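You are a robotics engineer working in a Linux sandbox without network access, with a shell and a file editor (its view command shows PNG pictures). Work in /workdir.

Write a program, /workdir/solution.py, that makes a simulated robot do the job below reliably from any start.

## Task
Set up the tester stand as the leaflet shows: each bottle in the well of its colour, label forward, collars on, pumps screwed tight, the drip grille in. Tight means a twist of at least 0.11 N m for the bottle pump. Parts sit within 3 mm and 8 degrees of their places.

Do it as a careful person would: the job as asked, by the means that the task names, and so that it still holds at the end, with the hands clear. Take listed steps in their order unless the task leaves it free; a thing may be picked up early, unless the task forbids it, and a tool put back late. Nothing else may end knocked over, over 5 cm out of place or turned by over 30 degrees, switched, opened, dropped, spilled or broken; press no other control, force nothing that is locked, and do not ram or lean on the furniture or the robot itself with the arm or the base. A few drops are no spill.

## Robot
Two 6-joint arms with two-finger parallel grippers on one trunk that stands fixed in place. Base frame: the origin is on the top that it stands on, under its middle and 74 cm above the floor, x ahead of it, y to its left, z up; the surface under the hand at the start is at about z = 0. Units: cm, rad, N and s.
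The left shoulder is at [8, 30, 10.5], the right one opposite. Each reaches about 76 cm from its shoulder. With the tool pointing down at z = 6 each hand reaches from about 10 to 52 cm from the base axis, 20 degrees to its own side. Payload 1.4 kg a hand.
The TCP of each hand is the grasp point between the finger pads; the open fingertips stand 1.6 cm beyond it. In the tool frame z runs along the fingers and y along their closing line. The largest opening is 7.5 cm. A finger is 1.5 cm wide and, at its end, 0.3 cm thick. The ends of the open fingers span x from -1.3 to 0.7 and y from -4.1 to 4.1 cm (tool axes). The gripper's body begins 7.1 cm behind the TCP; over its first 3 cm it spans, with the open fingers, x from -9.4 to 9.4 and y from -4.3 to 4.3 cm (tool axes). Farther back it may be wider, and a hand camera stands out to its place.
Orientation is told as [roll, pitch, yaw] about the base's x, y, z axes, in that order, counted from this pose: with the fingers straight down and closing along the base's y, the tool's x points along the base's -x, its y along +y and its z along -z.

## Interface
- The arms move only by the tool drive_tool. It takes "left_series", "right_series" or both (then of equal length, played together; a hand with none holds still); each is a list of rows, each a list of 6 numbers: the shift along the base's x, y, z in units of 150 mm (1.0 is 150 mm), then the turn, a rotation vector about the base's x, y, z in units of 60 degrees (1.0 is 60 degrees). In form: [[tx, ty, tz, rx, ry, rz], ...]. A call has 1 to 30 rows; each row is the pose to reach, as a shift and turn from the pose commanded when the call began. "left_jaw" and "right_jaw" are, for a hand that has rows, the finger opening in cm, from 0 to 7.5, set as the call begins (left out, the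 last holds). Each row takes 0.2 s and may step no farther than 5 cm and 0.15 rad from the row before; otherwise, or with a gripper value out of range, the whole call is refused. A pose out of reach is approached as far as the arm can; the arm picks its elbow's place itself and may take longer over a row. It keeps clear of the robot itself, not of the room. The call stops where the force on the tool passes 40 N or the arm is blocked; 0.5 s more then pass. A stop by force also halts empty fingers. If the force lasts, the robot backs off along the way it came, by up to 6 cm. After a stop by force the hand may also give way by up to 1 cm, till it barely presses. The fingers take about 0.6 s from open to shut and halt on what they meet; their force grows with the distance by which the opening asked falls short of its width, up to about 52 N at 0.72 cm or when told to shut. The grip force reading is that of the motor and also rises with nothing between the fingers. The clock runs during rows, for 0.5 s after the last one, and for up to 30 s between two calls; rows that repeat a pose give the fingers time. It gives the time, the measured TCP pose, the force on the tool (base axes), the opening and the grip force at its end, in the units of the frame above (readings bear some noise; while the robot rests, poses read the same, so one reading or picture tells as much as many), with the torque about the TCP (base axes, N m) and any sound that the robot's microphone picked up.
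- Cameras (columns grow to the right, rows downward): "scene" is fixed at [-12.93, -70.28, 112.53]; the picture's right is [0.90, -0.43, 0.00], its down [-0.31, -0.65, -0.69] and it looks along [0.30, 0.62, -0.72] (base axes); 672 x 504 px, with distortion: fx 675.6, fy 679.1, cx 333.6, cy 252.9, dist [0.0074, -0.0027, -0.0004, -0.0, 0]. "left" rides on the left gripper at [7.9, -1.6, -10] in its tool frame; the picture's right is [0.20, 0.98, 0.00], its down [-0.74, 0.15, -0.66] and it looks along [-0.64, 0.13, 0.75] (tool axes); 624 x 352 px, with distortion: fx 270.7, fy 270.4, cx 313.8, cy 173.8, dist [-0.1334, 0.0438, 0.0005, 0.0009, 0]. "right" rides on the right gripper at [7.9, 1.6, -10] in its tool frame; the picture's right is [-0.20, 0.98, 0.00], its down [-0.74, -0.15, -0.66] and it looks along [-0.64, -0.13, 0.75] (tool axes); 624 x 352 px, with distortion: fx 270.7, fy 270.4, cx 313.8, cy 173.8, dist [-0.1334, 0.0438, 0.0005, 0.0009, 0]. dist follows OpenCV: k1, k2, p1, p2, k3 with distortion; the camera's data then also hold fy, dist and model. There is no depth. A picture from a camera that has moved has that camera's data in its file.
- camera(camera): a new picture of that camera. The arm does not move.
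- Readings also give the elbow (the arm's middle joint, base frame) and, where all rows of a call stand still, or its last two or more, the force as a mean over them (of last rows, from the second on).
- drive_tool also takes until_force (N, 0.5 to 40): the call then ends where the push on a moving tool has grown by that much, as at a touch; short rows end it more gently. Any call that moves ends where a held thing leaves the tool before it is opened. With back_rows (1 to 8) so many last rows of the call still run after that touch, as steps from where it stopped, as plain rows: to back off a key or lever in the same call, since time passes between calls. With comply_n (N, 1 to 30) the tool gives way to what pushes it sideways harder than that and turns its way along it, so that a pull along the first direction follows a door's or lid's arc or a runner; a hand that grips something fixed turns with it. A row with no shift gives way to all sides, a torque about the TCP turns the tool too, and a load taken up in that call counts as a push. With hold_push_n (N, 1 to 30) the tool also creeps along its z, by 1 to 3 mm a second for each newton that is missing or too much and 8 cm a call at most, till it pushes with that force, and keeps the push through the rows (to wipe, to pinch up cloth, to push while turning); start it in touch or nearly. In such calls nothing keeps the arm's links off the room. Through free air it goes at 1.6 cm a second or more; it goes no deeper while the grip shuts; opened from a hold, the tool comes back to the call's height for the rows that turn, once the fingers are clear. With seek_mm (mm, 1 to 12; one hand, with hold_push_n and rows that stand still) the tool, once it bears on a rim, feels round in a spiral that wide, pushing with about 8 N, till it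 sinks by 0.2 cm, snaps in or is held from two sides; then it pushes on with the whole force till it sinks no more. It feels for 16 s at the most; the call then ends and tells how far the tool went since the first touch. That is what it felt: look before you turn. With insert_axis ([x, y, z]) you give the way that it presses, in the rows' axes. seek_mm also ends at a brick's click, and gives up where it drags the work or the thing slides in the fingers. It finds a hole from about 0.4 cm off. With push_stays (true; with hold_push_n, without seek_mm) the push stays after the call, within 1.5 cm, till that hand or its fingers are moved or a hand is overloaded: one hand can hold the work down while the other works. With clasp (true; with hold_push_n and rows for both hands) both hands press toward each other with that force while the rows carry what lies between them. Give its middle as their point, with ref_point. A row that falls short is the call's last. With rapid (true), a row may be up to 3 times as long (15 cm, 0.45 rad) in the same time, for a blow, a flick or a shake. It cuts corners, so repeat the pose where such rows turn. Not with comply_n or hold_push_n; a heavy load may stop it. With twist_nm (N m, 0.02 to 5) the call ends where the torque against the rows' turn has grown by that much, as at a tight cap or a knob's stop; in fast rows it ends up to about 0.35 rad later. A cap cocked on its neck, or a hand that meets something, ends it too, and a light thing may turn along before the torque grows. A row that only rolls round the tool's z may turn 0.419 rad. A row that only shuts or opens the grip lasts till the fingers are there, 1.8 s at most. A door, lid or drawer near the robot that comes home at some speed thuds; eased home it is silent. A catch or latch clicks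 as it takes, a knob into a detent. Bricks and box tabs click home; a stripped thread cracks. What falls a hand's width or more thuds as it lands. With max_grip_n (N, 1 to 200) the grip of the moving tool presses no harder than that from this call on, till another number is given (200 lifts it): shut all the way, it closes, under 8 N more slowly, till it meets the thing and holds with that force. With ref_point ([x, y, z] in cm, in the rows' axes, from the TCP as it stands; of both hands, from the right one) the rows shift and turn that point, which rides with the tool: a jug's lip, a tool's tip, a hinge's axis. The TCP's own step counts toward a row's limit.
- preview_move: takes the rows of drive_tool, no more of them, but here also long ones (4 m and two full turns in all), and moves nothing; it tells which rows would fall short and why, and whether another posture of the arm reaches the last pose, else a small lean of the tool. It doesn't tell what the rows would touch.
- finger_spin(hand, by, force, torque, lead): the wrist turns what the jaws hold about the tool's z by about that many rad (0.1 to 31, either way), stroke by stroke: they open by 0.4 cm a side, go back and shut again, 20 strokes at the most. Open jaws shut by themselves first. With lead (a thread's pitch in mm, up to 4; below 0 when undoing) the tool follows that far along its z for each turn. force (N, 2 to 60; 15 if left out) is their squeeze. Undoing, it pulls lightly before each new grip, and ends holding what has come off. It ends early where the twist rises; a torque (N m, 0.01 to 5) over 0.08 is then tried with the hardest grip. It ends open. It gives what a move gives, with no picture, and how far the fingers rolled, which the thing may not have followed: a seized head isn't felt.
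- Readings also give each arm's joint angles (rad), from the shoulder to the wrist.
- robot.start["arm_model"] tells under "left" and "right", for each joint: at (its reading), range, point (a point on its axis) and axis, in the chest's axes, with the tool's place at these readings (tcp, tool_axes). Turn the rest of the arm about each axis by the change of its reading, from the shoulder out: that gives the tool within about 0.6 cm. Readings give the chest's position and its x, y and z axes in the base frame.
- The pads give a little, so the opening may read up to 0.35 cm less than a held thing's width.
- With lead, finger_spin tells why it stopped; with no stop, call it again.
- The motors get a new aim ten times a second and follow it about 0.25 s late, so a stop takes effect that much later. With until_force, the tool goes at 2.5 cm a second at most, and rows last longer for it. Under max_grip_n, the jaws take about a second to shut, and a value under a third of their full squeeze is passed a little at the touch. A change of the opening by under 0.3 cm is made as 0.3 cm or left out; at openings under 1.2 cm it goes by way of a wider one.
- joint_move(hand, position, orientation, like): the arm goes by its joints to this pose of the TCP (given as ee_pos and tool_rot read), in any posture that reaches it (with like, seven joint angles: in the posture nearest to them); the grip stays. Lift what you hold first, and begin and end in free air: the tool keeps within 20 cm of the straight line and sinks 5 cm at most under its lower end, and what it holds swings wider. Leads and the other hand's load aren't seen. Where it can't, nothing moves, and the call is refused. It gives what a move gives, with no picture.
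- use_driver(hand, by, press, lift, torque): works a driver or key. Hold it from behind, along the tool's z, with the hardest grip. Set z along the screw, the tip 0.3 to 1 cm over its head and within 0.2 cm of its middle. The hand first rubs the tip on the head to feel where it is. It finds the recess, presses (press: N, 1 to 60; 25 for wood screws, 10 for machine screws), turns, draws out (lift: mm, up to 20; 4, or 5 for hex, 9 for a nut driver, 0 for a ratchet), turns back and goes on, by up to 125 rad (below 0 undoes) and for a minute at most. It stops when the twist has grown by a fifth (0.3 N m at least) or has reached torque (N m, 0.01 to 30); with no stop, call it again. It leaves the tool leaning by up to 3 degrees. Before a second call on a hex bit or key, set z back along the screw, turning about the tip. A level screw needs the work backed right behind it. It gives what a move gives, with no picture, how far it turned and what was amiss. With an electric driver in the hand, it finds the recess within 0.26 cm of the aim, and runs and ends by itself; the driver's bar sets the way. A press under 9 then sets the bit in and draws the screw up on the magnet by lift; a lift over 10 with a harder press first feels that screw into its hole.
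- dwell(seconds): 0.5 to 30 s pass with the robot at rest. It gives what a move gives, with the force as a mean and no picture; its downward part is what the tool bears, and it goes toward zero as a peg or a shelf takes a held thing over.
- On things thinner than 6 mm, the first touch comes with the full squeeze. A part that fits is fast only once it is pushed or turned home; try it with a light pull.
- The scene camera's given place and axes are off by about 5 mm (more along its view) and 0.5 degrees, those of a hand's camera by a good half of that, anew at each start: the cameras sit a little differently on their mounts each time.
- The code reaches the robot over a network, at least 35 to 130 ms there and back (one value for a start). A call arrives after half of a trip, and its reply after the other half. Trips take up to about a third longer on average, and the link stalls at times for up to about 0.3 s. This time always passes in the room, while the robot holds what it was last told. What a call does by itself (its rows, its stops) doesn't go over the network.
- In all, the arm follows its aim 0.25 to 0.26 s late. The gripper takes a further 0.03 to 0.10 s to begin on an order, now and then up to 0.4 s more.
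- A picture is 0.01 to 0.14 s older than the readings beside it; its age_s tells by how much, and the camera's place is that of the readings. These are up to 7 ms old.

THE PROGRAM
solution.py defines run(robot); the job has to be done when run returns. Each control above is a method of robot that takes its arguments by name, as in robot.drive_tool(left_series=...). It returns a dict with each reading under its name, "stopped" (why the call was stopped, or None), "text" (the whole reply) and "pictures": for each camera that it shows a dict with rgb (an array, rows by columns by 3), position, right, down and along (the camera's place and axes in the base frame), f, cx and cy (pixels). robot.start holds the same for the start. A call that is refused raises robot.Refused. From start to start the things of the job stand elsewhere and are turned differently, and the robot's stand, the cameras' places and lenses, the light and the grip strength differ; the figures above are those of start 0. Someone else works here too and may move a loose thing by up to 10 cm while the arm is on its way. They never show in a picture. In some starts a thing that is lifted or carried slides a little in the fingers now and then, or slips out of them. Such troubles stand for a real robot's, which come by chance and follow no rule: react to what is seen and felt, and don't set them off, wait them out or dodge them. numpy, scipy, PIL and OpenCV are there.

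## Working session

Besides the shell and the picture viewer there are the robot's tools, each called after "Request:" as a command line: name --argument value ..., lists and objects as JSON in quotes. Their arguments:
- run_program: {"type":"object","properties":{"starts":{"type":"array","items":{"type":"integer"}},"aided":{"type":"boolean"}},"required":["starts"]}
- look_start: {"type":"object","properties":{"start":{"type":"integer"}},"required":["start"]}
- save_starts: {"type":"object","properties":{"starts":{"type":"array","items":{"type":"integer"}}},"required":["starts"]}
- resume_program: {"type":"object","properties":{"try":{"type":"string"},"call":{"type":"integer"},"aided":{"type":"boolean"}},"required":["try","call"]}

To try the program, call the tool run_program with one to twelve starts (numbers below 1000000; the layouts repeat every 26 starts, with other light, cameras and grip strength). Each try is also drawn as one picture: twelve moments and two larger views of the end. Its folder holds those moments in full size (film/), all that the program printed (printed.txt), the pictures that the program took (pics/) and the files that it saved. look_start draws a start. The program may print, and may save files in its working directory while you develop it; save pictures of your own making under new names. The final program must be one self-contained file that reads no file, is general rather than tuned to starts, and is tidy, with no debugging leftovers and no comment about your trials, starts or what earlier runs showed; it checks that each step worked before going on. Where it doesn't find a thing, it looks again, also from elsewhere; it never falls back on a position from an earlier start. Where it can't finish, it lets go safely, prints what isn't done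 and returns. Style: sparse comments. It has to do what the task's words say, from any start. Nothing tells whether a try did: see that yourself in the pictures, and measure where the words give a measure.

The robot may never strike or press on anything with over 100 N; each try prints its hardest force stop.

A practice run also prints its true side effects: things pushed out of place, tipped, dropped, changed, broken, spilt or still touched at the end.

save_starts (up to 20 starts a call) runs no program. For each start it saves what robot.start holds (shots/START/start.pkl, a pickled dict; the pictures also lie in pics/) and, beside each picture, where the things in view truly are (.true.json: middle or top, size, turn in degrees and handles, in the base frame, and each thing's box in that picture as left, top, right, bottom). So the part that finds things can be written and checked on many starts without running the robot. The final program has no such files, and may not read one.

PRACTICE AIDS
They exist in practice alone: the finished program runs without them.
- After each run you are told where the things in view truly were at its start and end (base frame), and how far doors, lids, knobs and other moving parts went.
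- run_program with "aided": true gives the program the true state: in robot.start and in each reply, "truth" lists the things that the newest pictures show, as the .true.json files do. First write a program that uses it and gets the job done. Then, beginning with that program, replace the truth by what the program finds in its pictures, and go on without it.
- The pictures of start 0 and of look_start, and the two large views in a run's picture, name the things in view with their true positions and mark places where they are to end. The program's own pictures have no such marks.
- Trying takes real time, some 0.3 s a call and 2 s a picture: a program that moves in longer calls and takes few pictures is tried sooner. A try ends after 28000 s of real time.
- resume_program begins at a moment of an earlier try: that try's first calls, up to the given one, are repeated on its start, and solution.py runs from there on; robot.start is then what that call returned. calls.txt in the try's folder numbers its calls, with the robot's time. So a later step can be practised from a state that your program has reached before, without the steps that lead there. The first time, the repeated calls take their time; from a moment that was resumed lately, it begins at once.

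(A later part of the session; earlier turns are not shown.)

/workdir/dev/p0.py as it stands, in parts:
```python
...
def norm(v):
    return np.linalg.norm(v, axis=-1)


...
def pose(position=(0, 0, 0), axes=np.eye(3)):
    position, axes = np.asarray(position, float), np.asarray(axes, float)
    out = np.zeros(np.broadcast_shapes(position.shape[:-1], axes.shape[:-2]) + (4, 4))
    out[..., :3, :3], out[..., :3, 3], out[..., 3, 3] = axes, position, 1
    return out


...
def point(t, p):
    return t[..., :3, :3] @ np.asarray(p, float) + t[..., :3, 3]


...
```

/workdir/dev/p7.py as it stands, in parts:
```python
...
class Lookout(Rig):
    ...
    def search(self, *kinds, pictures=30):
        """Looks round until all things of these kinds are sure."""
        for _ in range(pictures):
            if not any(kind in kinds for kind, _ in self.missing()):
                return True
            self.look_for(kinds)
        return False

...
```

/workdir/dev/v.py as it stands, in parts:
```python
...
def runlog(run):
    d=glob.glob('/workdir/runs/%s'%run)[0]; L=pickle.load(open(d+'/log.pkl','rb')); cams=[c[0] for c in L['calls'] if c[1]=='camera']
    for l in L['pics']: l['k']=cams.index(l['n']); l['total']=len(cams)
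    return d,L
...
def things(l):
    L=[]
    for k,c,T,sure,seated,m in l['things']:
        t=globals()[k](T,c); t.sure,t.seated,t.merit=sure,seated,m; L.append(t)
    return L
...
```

View /tmp/a.png

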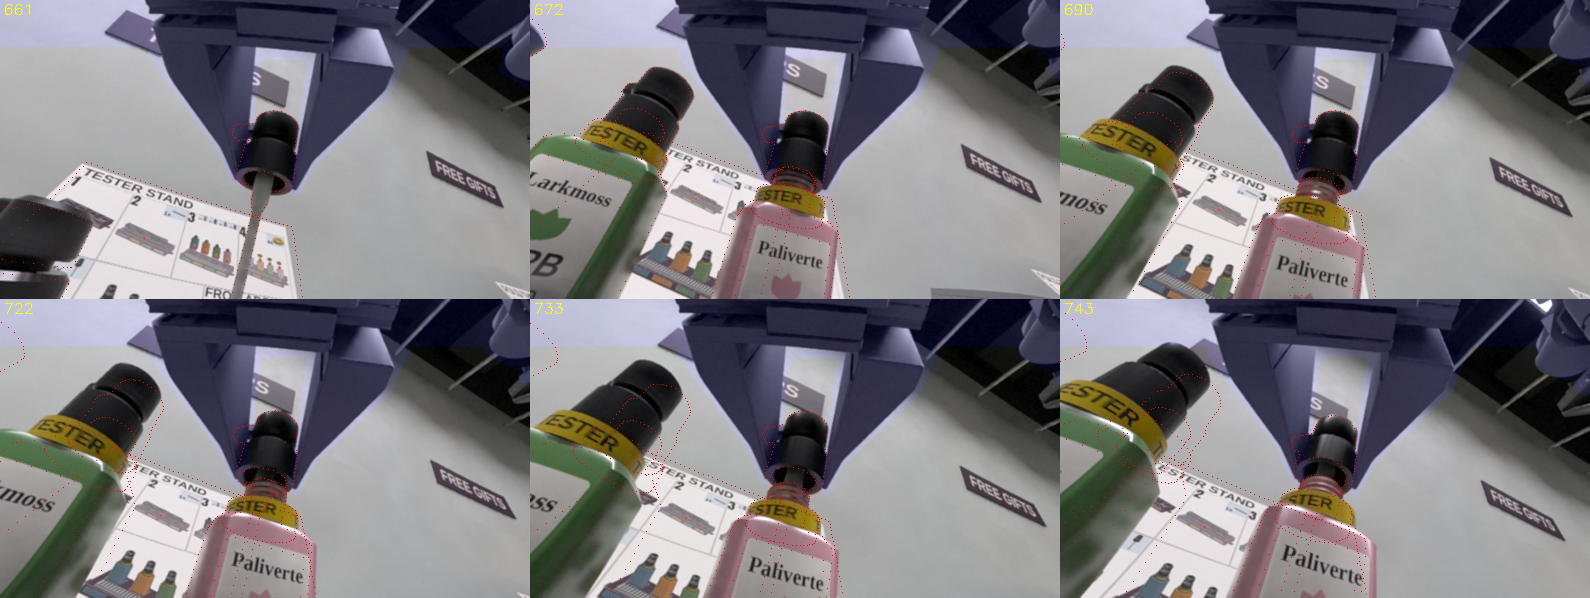

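```bash
cd /workdir/dev; cat > ins.py <<'E'
import sys,re,glob
for f in sorted(sum((glob.glob('/workdir/runs/%s/out.txt'%r) for r in sys.argv[2:]),[])):
    cur=None; out=[]
    for l in open(f):
        w=l.split()
        if len(w)>2 and w[1]=='PUT':
            cur=sys.argv[1] in l and 'FINAL' in l
            if cur: out.append('\n   %s %s%s:'%(w[0],'L' if ' left' in l else 'R',re.search(r'lean (\S+)',l)[1]))
        elif cur and len(w)>2 and w[1]=='sink':
            z=float(re.search(r'\((\S+) (\S+) (\S+)\|',l)[3]); out.append('%s%.2f'%('' if w[3]=='True' else '!',z))
        elif cur and len(w)>2 and w[1] in('SEAT','CONFIRM'): out.append('['+('T' if 'True' in l else 'F' if 'False' in l else 'N')+']')
    print(f.split('/')[-2][1:].replace('_start','/'),' '.join(out).replace('\n   ','| '))
E
python ins.py pump '018*' '019*'
```

```text
18/1 | #283 L81: 4.99 0.05 [T] | #373 R81: !8.09 4.49 0.23 [T] | #460 L-77: 4.81 0.29 [T] | #555 L73: 4.85 0.18 [T]
18/2 
18/4 | #308 R73: 4.57 0.10 [T] | #390 R80: 4.75 -0.08 [T] | #468 R72: 4.73 -0.03 [T] | #583 R74: 4.47 0.04 [T]
18/6 | #433 L82: 5.06 0.04 [T] | #534 L74: 4.79 -0.04 [T] | #625 L90: 4.75 0.02 [T] | #710 R-60: !7.74 !8.00 !8.24 !7.76 5.16 0.30 [T]
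18/8 | #367 R81: 4.82 -0.10 [T] | #494 R-78: 4.61 0.17 [T]
18/9 | #362 R82: 4.89 0.09 [T] | #467 L82: 4.92 -0.05 [T] | #585 L82: 4.66 -0.18 [T]
19/0 | #337 R73: 4.85 0.11 [T] | #470 L81: 4.83 -0.06 [T] | #548 L82: 4.97 0.22 [T] | #657 L56: !6.78 !8.09 4.77 !0.38 !1.71 !0.81 | #754 L35: 4.49 !1.40 !1.27 | #806 L34: 4.95 !1.32 !1.27 !1.21 !1.20 !1.15 !1.15 !1.30 !0.99 | #963 L75: 4.79 -6.47 [N] [N] [N] | #1025 L82: 4.81 -0.19 [N] [N] [N]
19/10 
19/11 | #363 R81: 4.93 0.10 [T] | #494 R72: 4.51 0.10 [T] | #595 L73: 4.71 !0.81 !0.52 !0.74 -0.02 [T] | #723 R73: !8.11 4.74 0.30 [T] [T]
19/12 | #358 R81: 4.98 -0.04 [T] | #466 R81: 4.81 0.02 [T] | #556 R-77: 4.90 0.02 [T] | #659 L81: 3.71 !0.46 !0.39 !0.71 !0.60
19/13 | #441 R90: 4.80 0.28 [T] [N] [N] [N] [N] [N] [N] [N] [N] [N] | #640 R81: 4.92 0.13 [T] | #919 R48: 4.99 !1.30 !1.33 !1.48 !1.43 !1.41 !1.37 !1.27 !1.21
19/14 | #331 R82: 4.74 0.06 [T] | #468 L72: 4.42 !0.54 !0.58 !0.60 -0.11 [T] | #684 R81: 4.75 0.11 [T] | #788 R73: 4.58 0.17 [T] [T]
19/2 | #342 R82: 4.91 0.20 [T] | #421 R83: 4.72 0.23 [T] | #487 R-64: 4.74 0.17 [T] | #600 R71: 4.88 0.09 [T] [T]
19/3 | #496 R71: 5.09 !0.92 0.12 [T] | #924 L89: 4.85 0.01 [T] [N] [N] [N] [N] [N] [N] [N] [N] [N] [N] [N] [N] [N] [N] [N] [N] [N] [N] [N] [N] [N] [N] [N] [N] [N] [N] [N] [N] [N] [N] [N] [N] [N] [N] [N] [N] [N] [N] [N] [N] [N] [N] [N] [N] [N] [N] [N] [N] [N] [N] [N] [N] [N] [N] [N] [N] [N] [N] [N] [N] [N] [N] [N] [N] [N] [N] [N] [N] [N] [N] [N] [N] [N] [N] [N] [F] [N] [N] [N] [N] [N] [N] [N] [N] [N] [N] [N] [N] [N] [N] [N] [N] [N] [N] [N] [N] [N] [N] [N] [N] [N] [F] [N] [N] [N] [N] [N] [N] [N] [N] [N] [N] [N] [N] [N] [N] [N] [N] [N] [N] [N] [N] [N] [N] [N] [N] [N] [N] [N] [N] [N] [N] [N] [N] [N] [N] [N] [N]
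19/5 
19/7 | #442 R72: 5.06 !0.72 !0.71 0.24 [T] | #579 L73: 4.86 0.10 [T] | #683 R89: | #685 R84: !6.96 !7.00 !8.40 !6.90 !7.01 !6.88 4.73 !1.01 !0.40 0.36 [F] [T] | #900 L82: 4.91 0.03 [T] [T]
19/8 | #352 L80: 4.84 0.21 [T] | #439 R81: 4.82 !0.59 -0.01 [T] | #551 R-79: 4.79 0.07 [T]
19/9 | #531 L81: 4.72 -0.05 [T] | #612 R83: 4.77 -0.01 [T] | #734 R49: | #736 R67: 4.93 -0.05 [T] | #829 R86: 4.75 -0.06 [T] [T]
```

```bash
cd /workdir/dev; python v.py 019_start0 .85 659 668 690 752 757 775 804 830 900
```

```text
(no output)
```

View /tmp/a.png

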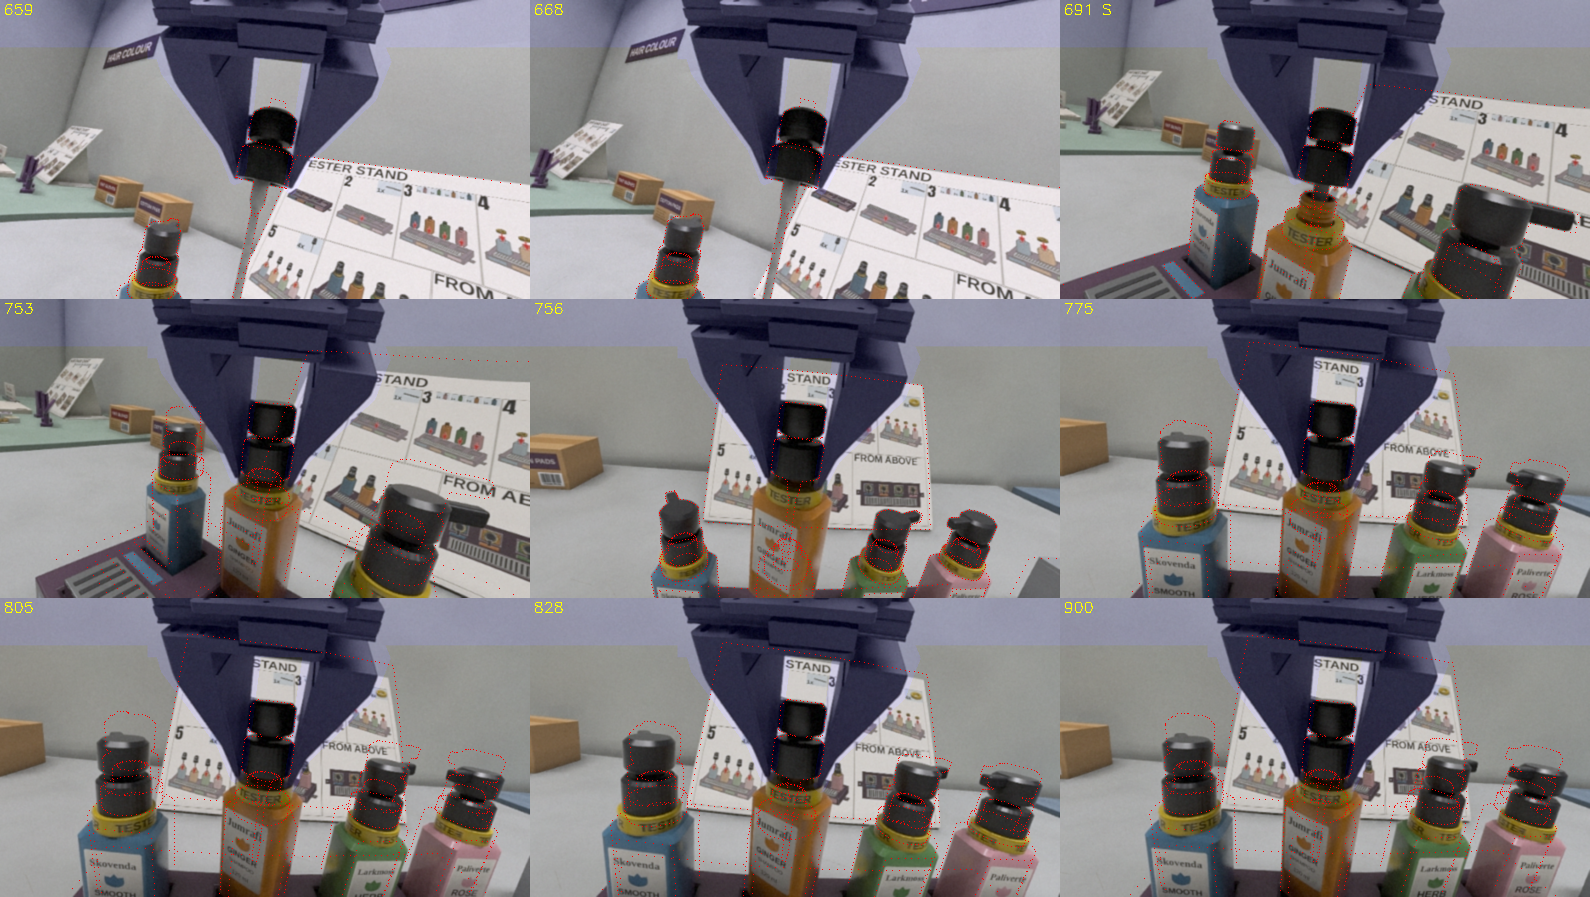

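```bash
cd /workdir/dev; grep -E "PICK|PUT|TROUBLE|SEAT.*(True|False)" ../runs/019_start13/out.txt | sed -n '1,9p;36,70p' | cut -c1-100 | grep -v "no pump can"; python v.py 019_start13 .85 149 170 919 921 940 960 1000 1056 1075
```

```text
#98 PICK orange bottle left cost 13.4 lean 27 open 7.0 spot [-29. -13.] [27. -6.  0.] t 262
#107 PUT orange bottle left cost 3.8 lean 27 open 6.9 spot [-27.   7.] t 282
#115 PICK grille right cost 6.9 lean -16 open 6.0 FINAL [ 15. -24.  -0.] t 296
#124 PUT grille right cost 1.3 lean -16 open 5.9 FINAL t 312
#147   SEAT grille False (0.42 -0.09 0.29|-0.3 -0.9 0.0)
#149   SEAT grille False (0.40 -0.12 0.33|1.2 -1.1 -0.1)
#149 TROUBLE the grille is not in its seat 
#149 PICK grille right cost 9.3 lean 16 open 6.0 FINAL [ 40. -20.   3.] t 343
#157 PUT grille right cost 1.2 lean 16 open 5.9 FINAL t 354
#404   SEAT collar True (-0.04 -0.06 0.14|3.1 2.2 1.7)
#404 PICK collar right cost 6.6 lean 30 open 5.9 FINAL [47. -7. -0.] t 679
#414 PUT collar right cost 0.6 lean 30 open 5.9 FINAL t 694
#433   SEAT collar True (0.07 0.06 -0.02|0.2 0.2 -0.6)
#433 PICK pump right cost 4.0 lean 89 open 5.4 FINAL [ 38. -41.   2.] t 712
#441 PUT pump right cost 0.4 lean 90 open 5.4 FINAL t 725
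#459   SEAT pump True (0.08 -0.35 0.26|-3.0 -1.9 -1.7)
#601 PICK pump right cost 26.5 lean 80 open 2.2 spot [-39.   3.] [ 46. -34.   1.] t 1064
#610 PUT pump right cost 4.3 lean 80 open 2.8 spot [-34.   2.] t 1080
#630 PICK pump right cost 10.3 lean 82 open 5.4 FINAL [21.  9.  2.] t 1124
#640 PUT pump right cost 0.3 lean 81 open 5.4 FINAL t 1140
#668   SEAT pump True (0.30 -0.11 0.12|-1.6 -4.9 -1.6)
#896 PICK pump right cost 41.1 lean 80 open 2.2 spot [ 15. -21.] [55. -2.  1.] t 1643
#904 PUT pump right cost 12.9 lean 80 open 2.8 spot [ 26. -28.] t 1655
#910 PICK pump right cost 16.0 lean 73 open 5.4 FINAL [ 43. -57.   2.] t 1666
#919 PUT pump right cost 0.2 lean 48 open 5.4 FINAL t 1678
#1058 TROUBLE the pump doesn't go in 
#1058 TROUBLE there is no place for the pump as it is held 
#1058 TROUBLE there is no place for the pump as it is held 
#1058 TROUBLE there is no place for the pump as it is held 
#1058 PUT pump right cost 3.7 lean 48 open 5.4 spot [ 29. -21.] t 1816
```

View /tmp/a.png

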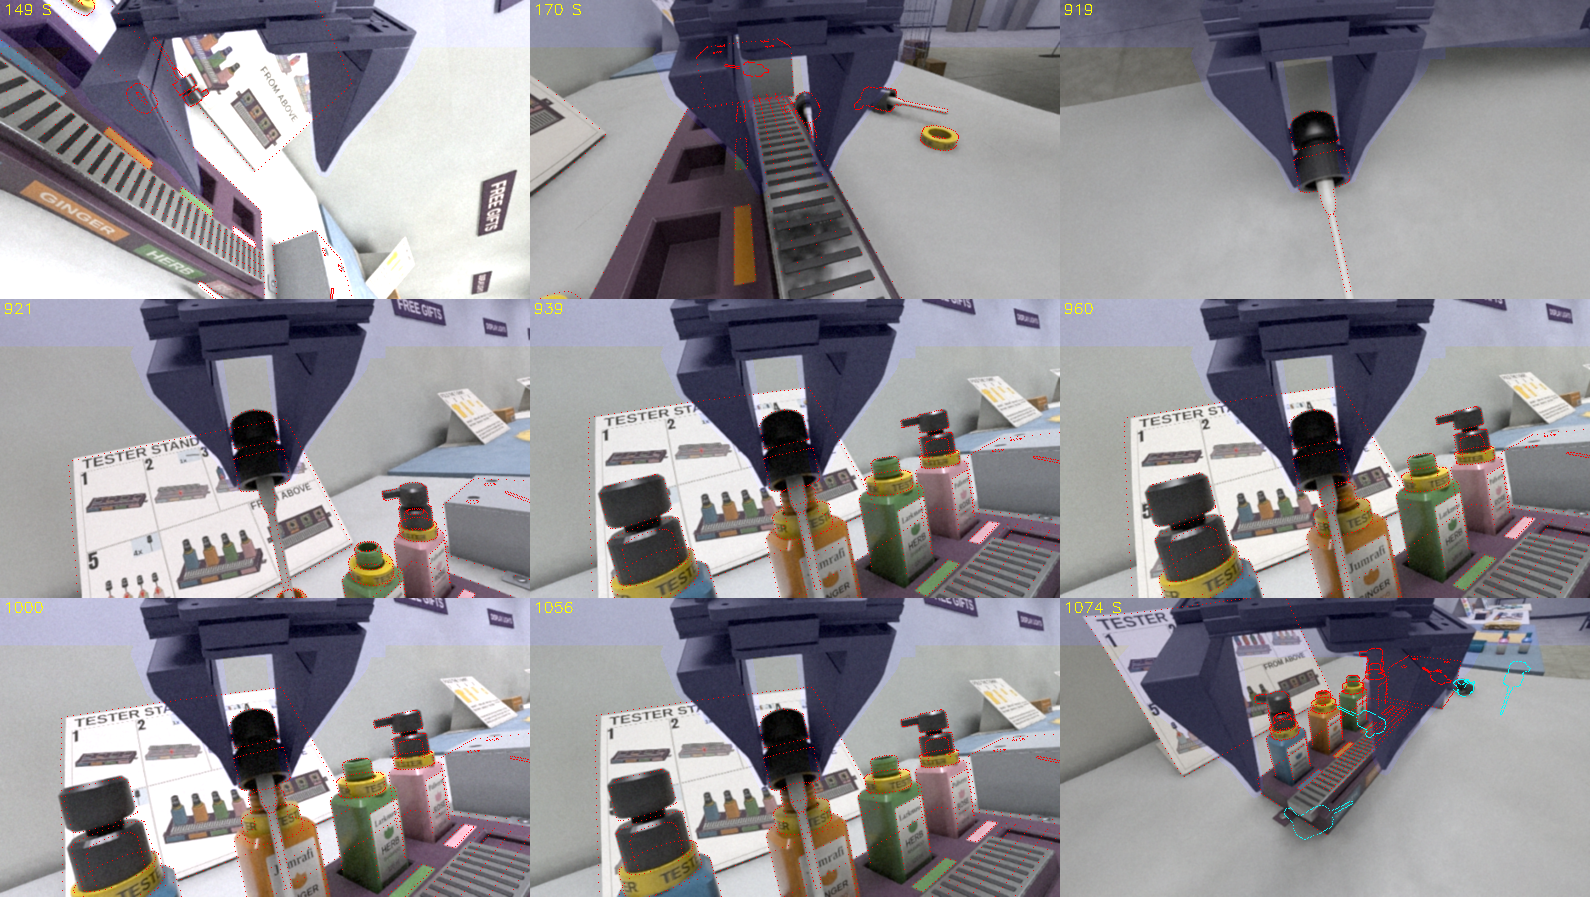

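```bash
cd /workdir/dev; awk '/^#910 PICK/,/^#96[0-9]/' ../runs/019_start13/out.txt | cut -c1-120 | head -16; awk '/^#149 PICK/,/SEAT/' ../runs/019_start13/out.txt | cut -c1-120;  awk '/^#124 PUT/,/SEAT/' ../runs/019_start13/out.txt | cut -c1-120; python - <<'E'
from v import *
d,L=runlog('019_start13')
for l in L['pics']:
    if 917<l['n']<945:
        th=things(l); T=l['tool']@l['grip']['right']; b=[t for t in th if t.colour=='orange'][0]; tr=min([t for t in l['truth'] if 'pump' in t['name']],key=lambda t:norm(np.array(t['centre'])-T[:3,3]))
        print(l['n'],l['stand'],(T[:3,3]-b.pose[:3,3]).round(2),'axis',T[:3,2].round(2),'tip',(point(T,(0,0,-7.1))-b.pose[:3,3]).round(2),'true',tr['centre'],tr['tilt'],'est',point(T,(.73,0,-1.45)).round(1),(l['tool'][:3,2]).round(2))
E
python v.py 019_start13 1.3 923 927 929 933
```

```text
#910 PICK pump right cost 16.0 lean 73 open 5.4 FINAL [ 43. -57.   2.] t 1666
#919   load True q 0.69 (-0.94 -0.05 0.22|-1.1 25.3 1.6)
#919   held w 2.99 q 0.69 (-0.35 0.07 -0.35|0.4 25.0 4.2)
#919 PUT pump right cost 0.2 lean 48 open 5.4 FINAL t 1678
#925   hover (0.23 0.01 0.00|-1.0 0.2 0.0)  err (0.12 -0.09 -0.15|0.0 -0.0 -0.0)
#928   sink 4.8 True (-0.07 0.19 4.99|0.1 0.3 -0.1) [2.0, 0.7, 1.1]
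#939   hover (0.01 0.00 -0.03|-0.3 0.2 -0.0)  err (0.08 0.23 -0.02|0.1 -0.0 -0.2)
#940   sink -0.2 False (-0.74 -0.24 1.30|-0.5 2.2 0.3) [-4.1, -1.1, 8.0]
#957   hover (0.05 -0.16 0.13|-0.2 0.6 -0.0) S err (-0.04 -0.18 0.01|0.3 -0.0 -0.1)
#958   sink -0.2 False (-0.29 -0.55 1.33|-1.3 1.4 0.9) [-0.9, -1.2, 4.3]
#970   hover (-0.00 -0.12 0.15|-0.5 0.8 0.0)  err (0.28 0.64 -0.32|0.3 -0.0 -0.1)
#971   sink -0.2 False (-0.21 -0.13 1.48|-0.4 1.1 -0.1) [-4.0, -0.4, 6.2]
#992   hover (-0.19 0.13 0.19|0.3 0.5 -0.1)  err (0.45 0.62 -0.71|0.3 -0.0 -0.1)
#993   sink -0.2 False (-0.35 0.14 1.43|0.2 1.2 -0.3) [-4.9, -2.4, 11.8]
#1005   hover (-0.05 0.03 0.10|-0.3 0.4 -0.0)  err (-0.14 -0.07 -0.26|0.3 -0.0 -0.1)
#1006   sink -0.2 False (-0.48 -0.07 1.41|-0.3 1.4 0.0) [-2.8, -1.5, 9.9]
#149 PICK grille right cost 9.3 lean 16 open 6.0 FINAL [ 40. -20.   3.] t 343
#157   held w 3.54 q 0.72 (-0.04 0.00 0.17|-0.2 0.4 -0.2)
#157 PUT grille right cost 1.2 lean 16 open 5.9 FINAL t 354
#161   load True q 0.64 (0.64 0.08 0.29|0.1 1.0 -0.2)
#165   load True q 0.66 (2.05 -0.01 -0.04|0.0 0.2 0.1)
#173   load True q 0.59 (1.03 -0.01 -0.02|0.1 -0.2 0.1)
#177   hover (0.05 0.02 -0.03|0.2 0.2 -0.1) S err (0.06 0.02 -0.03|-0.0 -0.1 -0.1)
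#178   sink -0.3 False (-0.04 0.08 0.39|0.4 -0.2 0.1) [0.6, -0.9, 9.0]
#189   hover (0.08 0.09 -0.09|0.2 -0.0 -0.0) S err (-0.10 -0.06 0.05|0.1 -0.0 0.2)
#190   sink -0.3 True (0.02 0.01 0.35|0.2 -0.3 -0.1) [1.0, -1.2, 7.6]
#193   SEAT grille False (-0.85 0.03 0.35|-0.1 1.4 -0.0)
#124 PUT grille right cost 1.3 lean -16 open 5.9 FINAL t 312
#143   hover (-0.04 -0.01 0.08|-0.0 -0.1 -0.0)  err (-0.13 -0.09 -0.03|0.1 0.0 -0.3)
#144   sink -0.3 True (0.21 0.08 0.25|0.5 -0.5 0.3) [-1.6, 2.2, 4.3]
#147   SEAT grille False (0.42 -0.09 0.29|-0.3 -0.9 0.0)
919 False [  1.27 -44.08   5.07] axis [-0.72 -0.7  -0.03] tip [  6.37 -39.14   5.28] true [45.8, -55.0, 5.4] 92 est [ 44.1 -55.9   6.6] [ 0.28  0.18 -0.94]
921 False [-0.25 -0.09 19.44] axis [ 0.01 -0.    1.  ] tip [-0.33 -0.09 12.34] true [40.3, -11.5, 19.1] 26 est [ 40.7 -13.   18.8] [ 0.66  0.33 -0.68]
923 False [-0.01 -0.22 18.92] axis [ 0.01 -0.    1.  ] tip [-0.05 -0.21 11.82] true [40.5, -11.6, 18.5] 26 est [ 41.  -13.2  18.3] [ 0.67  0.31 -0.67]
925 False [-0.25 -0.13 18.88] axis [ 0.01 -0.    1.  ] tip [-0.32 -0.13 11.78] true [40.3, -11.4, 18.5] 25 est [ 40.7 -13.1  18.2] [ 0.67  0.33 -0.67]
930 True [-0.01 -0.16 11.91] axis [-0.01  0.    1.  ] tip [ 0.03 -0.17  4.81] true [40.5, -11.5, 11.5] 25 est [ 41.  -13.1  11.3] [ 0.67  0.32 -0.67]
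934 False [-0.21  0.07 11.75] axis [-0. -0.  1.] tip [-0.2   0.08  4.65] true [40.3, -11.3, 11.4] 25 est [ 40.8 -12.9  11.1] [ 0.67  0.33 -0.67]
936 False [-0.26  0.05 11.74] axis [-0.  0.  1.] tip [-0.25  0.04  4.64] true [40.3, -11.4, 11.4] 25 est [ 40.7 -12.9  11.1] [ 0.67  0.32 -0.67]
939 False [-0.01 -0.02 11.76] axis [ 0. -0.  1.] tip [-0.03  0.01  4.66] true [40.5, -11.4, 11.4] 25 est [ 41.  -13.   11.1] [ 0.67  0.33 -0.67]
942 False [ 0.21 -0.26 11.94] axis [-0.01 -0.    1.  ] tip [ 0.27 -0.23  4.85] true [40.7, -11.6, 11.5] 25 est [ 41.2 -13.2  11.3] [ 0.67  0.32 -0.66]
```

View /tmp/a.png

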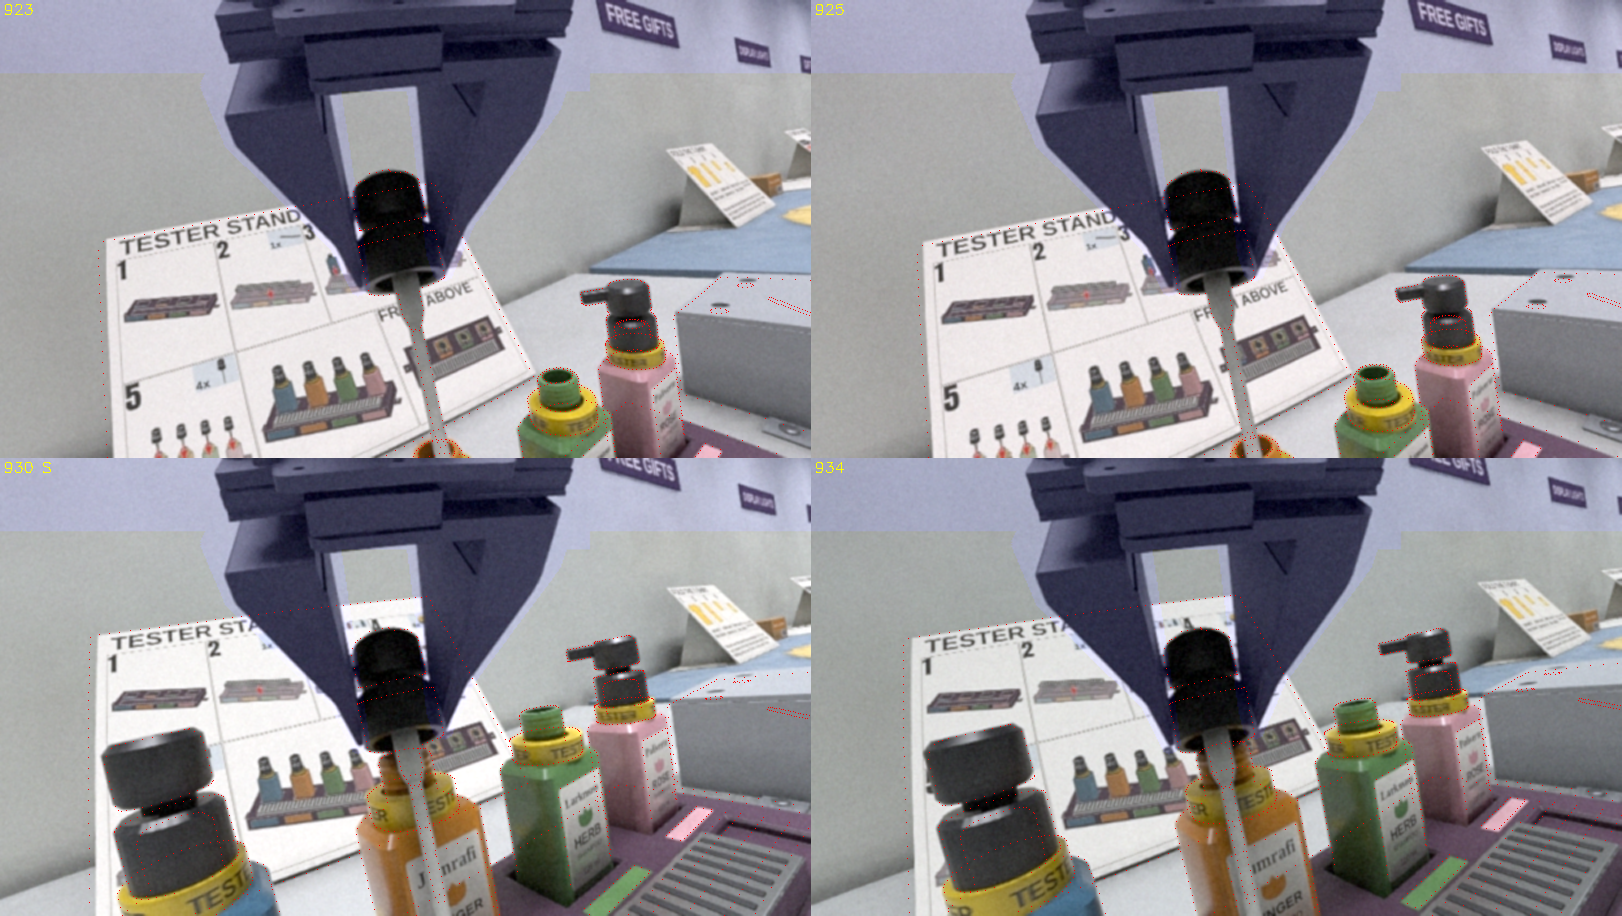

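```bash
cd /workdir/dev; wc -l p*.py; cat p9.py
```

```text
   191 p0.py
   319 p1.py
   346 p2.py
   118 p3.py
   244 p4.py
   240 p5.py
   178 p6.py
   298 p7.py
   139 p8.py
   129 p9.py
   121 pa.py
   218 pb.py
  2541 total


# ---------------------------------------------------------------- taking things and putting them in place

# where an opening is tried for, in units of its play: along the camera's view, and across it
BESIDE = ((0, 0), (0, 0), (1, 0), (-1, 0), (0, 1), (0, -1), (2, 0), (-2, 0))


def levelled(place, axes):
    """The place, turned about the vertical so that it matches those axes best."""
    match = axes[:2, :2] @ place[:2, :2].T
    return turned(place, math.atan2(match[1, 0] - match[0, 1], np.trace(match)) * EZ, place[:3, 3])


class Hands(Planner):
    def back_off(self, arm, distance):
        """Draws the hand back along its fingers, or as nearly so as the arm can."""
        inward = unit((BASES[arm.hand] - arm.tool[:3, 3]) * (1, 1, 0))
        ways = unit(-arm.tool[:3, 2] + np.array([0 * EZ, 0.5 * EZ, 0.4 * inward, -0.4 * inward, 2 * EZ]))
        tools = shifted(arm.tool, distance * np.r_[ways, 0.6 * ways])
        margins = arm.solve(inv(arm.error) @ tools)[1]
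        arm.line(tools[np.minimum(margins, 0.01).argmax()])

    def edge_away(self, arm):
        """Takes an arm that is hemmed in a little way toward more room."""
        room, count = self.room(arm), 200
        shifts = self.random.normal(0, 1.1, (count, 3)) + self.random.uniform(0, 3, (count, 2)) @ [EZ, -arm.tool[:3, 2]]
        q, margin = arm.solve(inv(arm.error) @ shifted(arm.tool @ pose(axes=rot(self.random.normal(0, 0.07, (count, 3)))), shifts))
        gaps = np.array([room.clearance(arm.q + share * (q - arm.q), arm.balls(), 0.5) for share in np.linspace(0, 1, 6)])
        worth = gaps[-1] + 5 * (gaps.min(0) - gaps[0]) + 3 * np.minimum(margin, 0.2) - 99 * ((margin < 0) | (travel(arm.q, q) > 6))
        if worth.max() > gaps[0, 0]:
            arm.glide([q[worth.argmax()]], 0.3)

    def pick(self, move):
        arm, thing = move.arm, move.thing
        self.go(arm, arm.solve(stations(thing, thing.pose @ move.grip, 0)[1])[0], move.opening)
        for back in (1.8, 0):
            planned = thing.pose
            if thing not in self.notice(self.look(arm.hand)) and not (thing.sure and (thing.failures > 1 or not back)):
                raise Trouble(f"the {thing} is not seen where it was")
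            room = self.room(arm, thing)
            room.ground = self.level(thing) - 0.2
            q, cost = reach(arm, thing, inv(arm.error) @ thing.pose[None] @ move.grip, LIFT)
            if thing.pose[:3, 0] @ planned[:3, 0] < 0.9 and not isinstance(thing, Collar):
                raise Trouble(f"the {thing} lies otherwise than it seemed")
            if arm.solve(thing.pose @ move.grip)[1] < 0.01 or room.clearance(q[0], gripper_balls(arm.hand, move.opening), 1)[0] < -0.05 - thing.daring:
                raise Trouble(f"the {thing} can't be taken as planned")
            arm.line(thing.pose @ move.grip @ pose((0, 0, -back)), 6)
        arm.settle(thing.pose @ move.grip, 0.25, weights=(1, 1, 1.5))
        grip = inv(arm.tool) @ thing.pose
        arm.jaws(0, thing.SQUEEZE)
        if not max(move.width - 0.45, 0.12) < arm.width < move.width + 0.45:
            width = arm.width
            arm.let_go(move.opening)
            self.back_off(arm, thing.BACK)
            self.doubt(thing)
            raise Trouble(f"the fingers closed to {width:.1f} cm on the {thing}")
        arm.load, arm.grip, arm.sharp, arm.setbacks = thing, squeezed(thing, grip), 0.8, 0
        arm.seized, arm.span = arm.grip, arm.width
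        arm.line(shifted(arm.tool, self.way_out(thing) * EZ))
        self.see_load(arm, self.look(arm.hand))

    def height(self, arm, seat):
        return (arm.tool @ arm.grip - seat)[2, 3]

    def hover(self, arm, target, bottle, height, within):
        """Holds the load that high over its target, as the hand's camera sees both; gives the target in the base frame."""
        thing = arm.load
        lowest = thing.skin[thing.skin[:, 2] < thing.skin[:, 2].min() + 0.01] if height > 4 or not bottle else circle(1.2, 0, 4)
        for k in range(4):
            self.see_load(arm, self.look(arm.hand, bottle))
            seat = levelled(self.stand.pose @ target, thing.pose) if bottle else self.stand.pose @ target
            tool, marks = shifted(seat, height * EZ) @ inv(arm.grip), carry(arm.grip, np.r_[lowest, [4 * EZ]])
            if arm.miss(tool, marks) < within * (1 + 0.25 * k):
                break
            arm.settle(tool, 0.7 * within, marks)
        return seat

    def sink(self, arm, seat, height):
        """Lowers the load step by step; tells whether it got there without being held up."""
        start = self.height(arm, seat)
        for level in np.linspace(start, height, 2 + int((start - height) / 1.5))[1:]:
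            arm.line(shifted(seat, level * EZ) @ inv(arm.grip), 3, free=False)
            if self.height(arm, seat) > max(level, -0.05) + 0.42:
                return False
        return True

    def insert(self, arm, target, bottle):
        """Takes the load through each opening on the way to its seat; where it is held up, lifts it and tries beside."""
        thing, seat = arm.load, self.stand.pose @ target
        for gate in thing.GATES:
            along = unit(-arm.tool[:3, 0] * (1, 1, 0) + arm.tool[:3, 2] * (1, 1, 0)) @ self.stand.pose[:3, :3]
            for ahead, across in BESIDE:
                arm.line(shifted(seat, (gate.entry + 0.5) * EZ) @ inv(arm.grip), 4)
                offset = gate.play * (ahead * along + across * np.cross(EZ, along))
                seat = self.hover(arm, shifted(target, offset), bottle, gate.entry + 0.4, 0.5 * gate.play)
                if self.sink(arm, seat, gate.inside):
                    break
            else:
                arm.line(shifted(seat, thing.hover * EZ) @ inv(arm.grip), 4)
                arm.setbacks += 2
                raise Trouble(f"the {thing} doesn't go in")
        if gate.inside > thing.RELEASE + 0.2:
            self.sink(arm, seat, thing.RELEASE)
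        return seat

    def put(self, move, bottle):
        """Brings the load to the move's target, a seat or a spot on the table, and lets it go there."""
        arm, thing, grip = move.arm, move.thing, move.arm.grip
        above = shifted(self.stand.pose @ move.target, (thing.hover if move.final else LIFT) * EZ)
        upright = (grip[:3, 2], max(thing.tilt, 0.2) + 0.3) if isinstance(thing, Bottle) else None
        self.go(arm, arm.solve(above @ inv(grip))[0], upright=upright)
        picture = self.look(arm.hand, bottle)
        self.see_load(arm, picture)
        slid = step_between(grip, arm.grip)
        if norm(slid[:3]) > 0.8 or norm(slid[3:]) > 0.15:
            raise Trouble(f"the {thing} has slid in the fingers")
        if move.final:
            place = self.insert(arm, move.target, bottle)
        else:
            self.notice(picture)
            place = self.stand.pose @ move.target
            if self.gaps(thing, place[None], self.standing())[0] < 0.5:
                raise Trouble(f"the spot for the {thing} is taken")
            self.sink(arm, place, -0.8)
        thing.pose, thing.spread = place, np.diag(np.square(thing.SPREAD)) / 8
        arm.let_go(move.opening)
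        self.back_off(arm, thing.BACK)
        return self.look(arm.hand, bottle)
```

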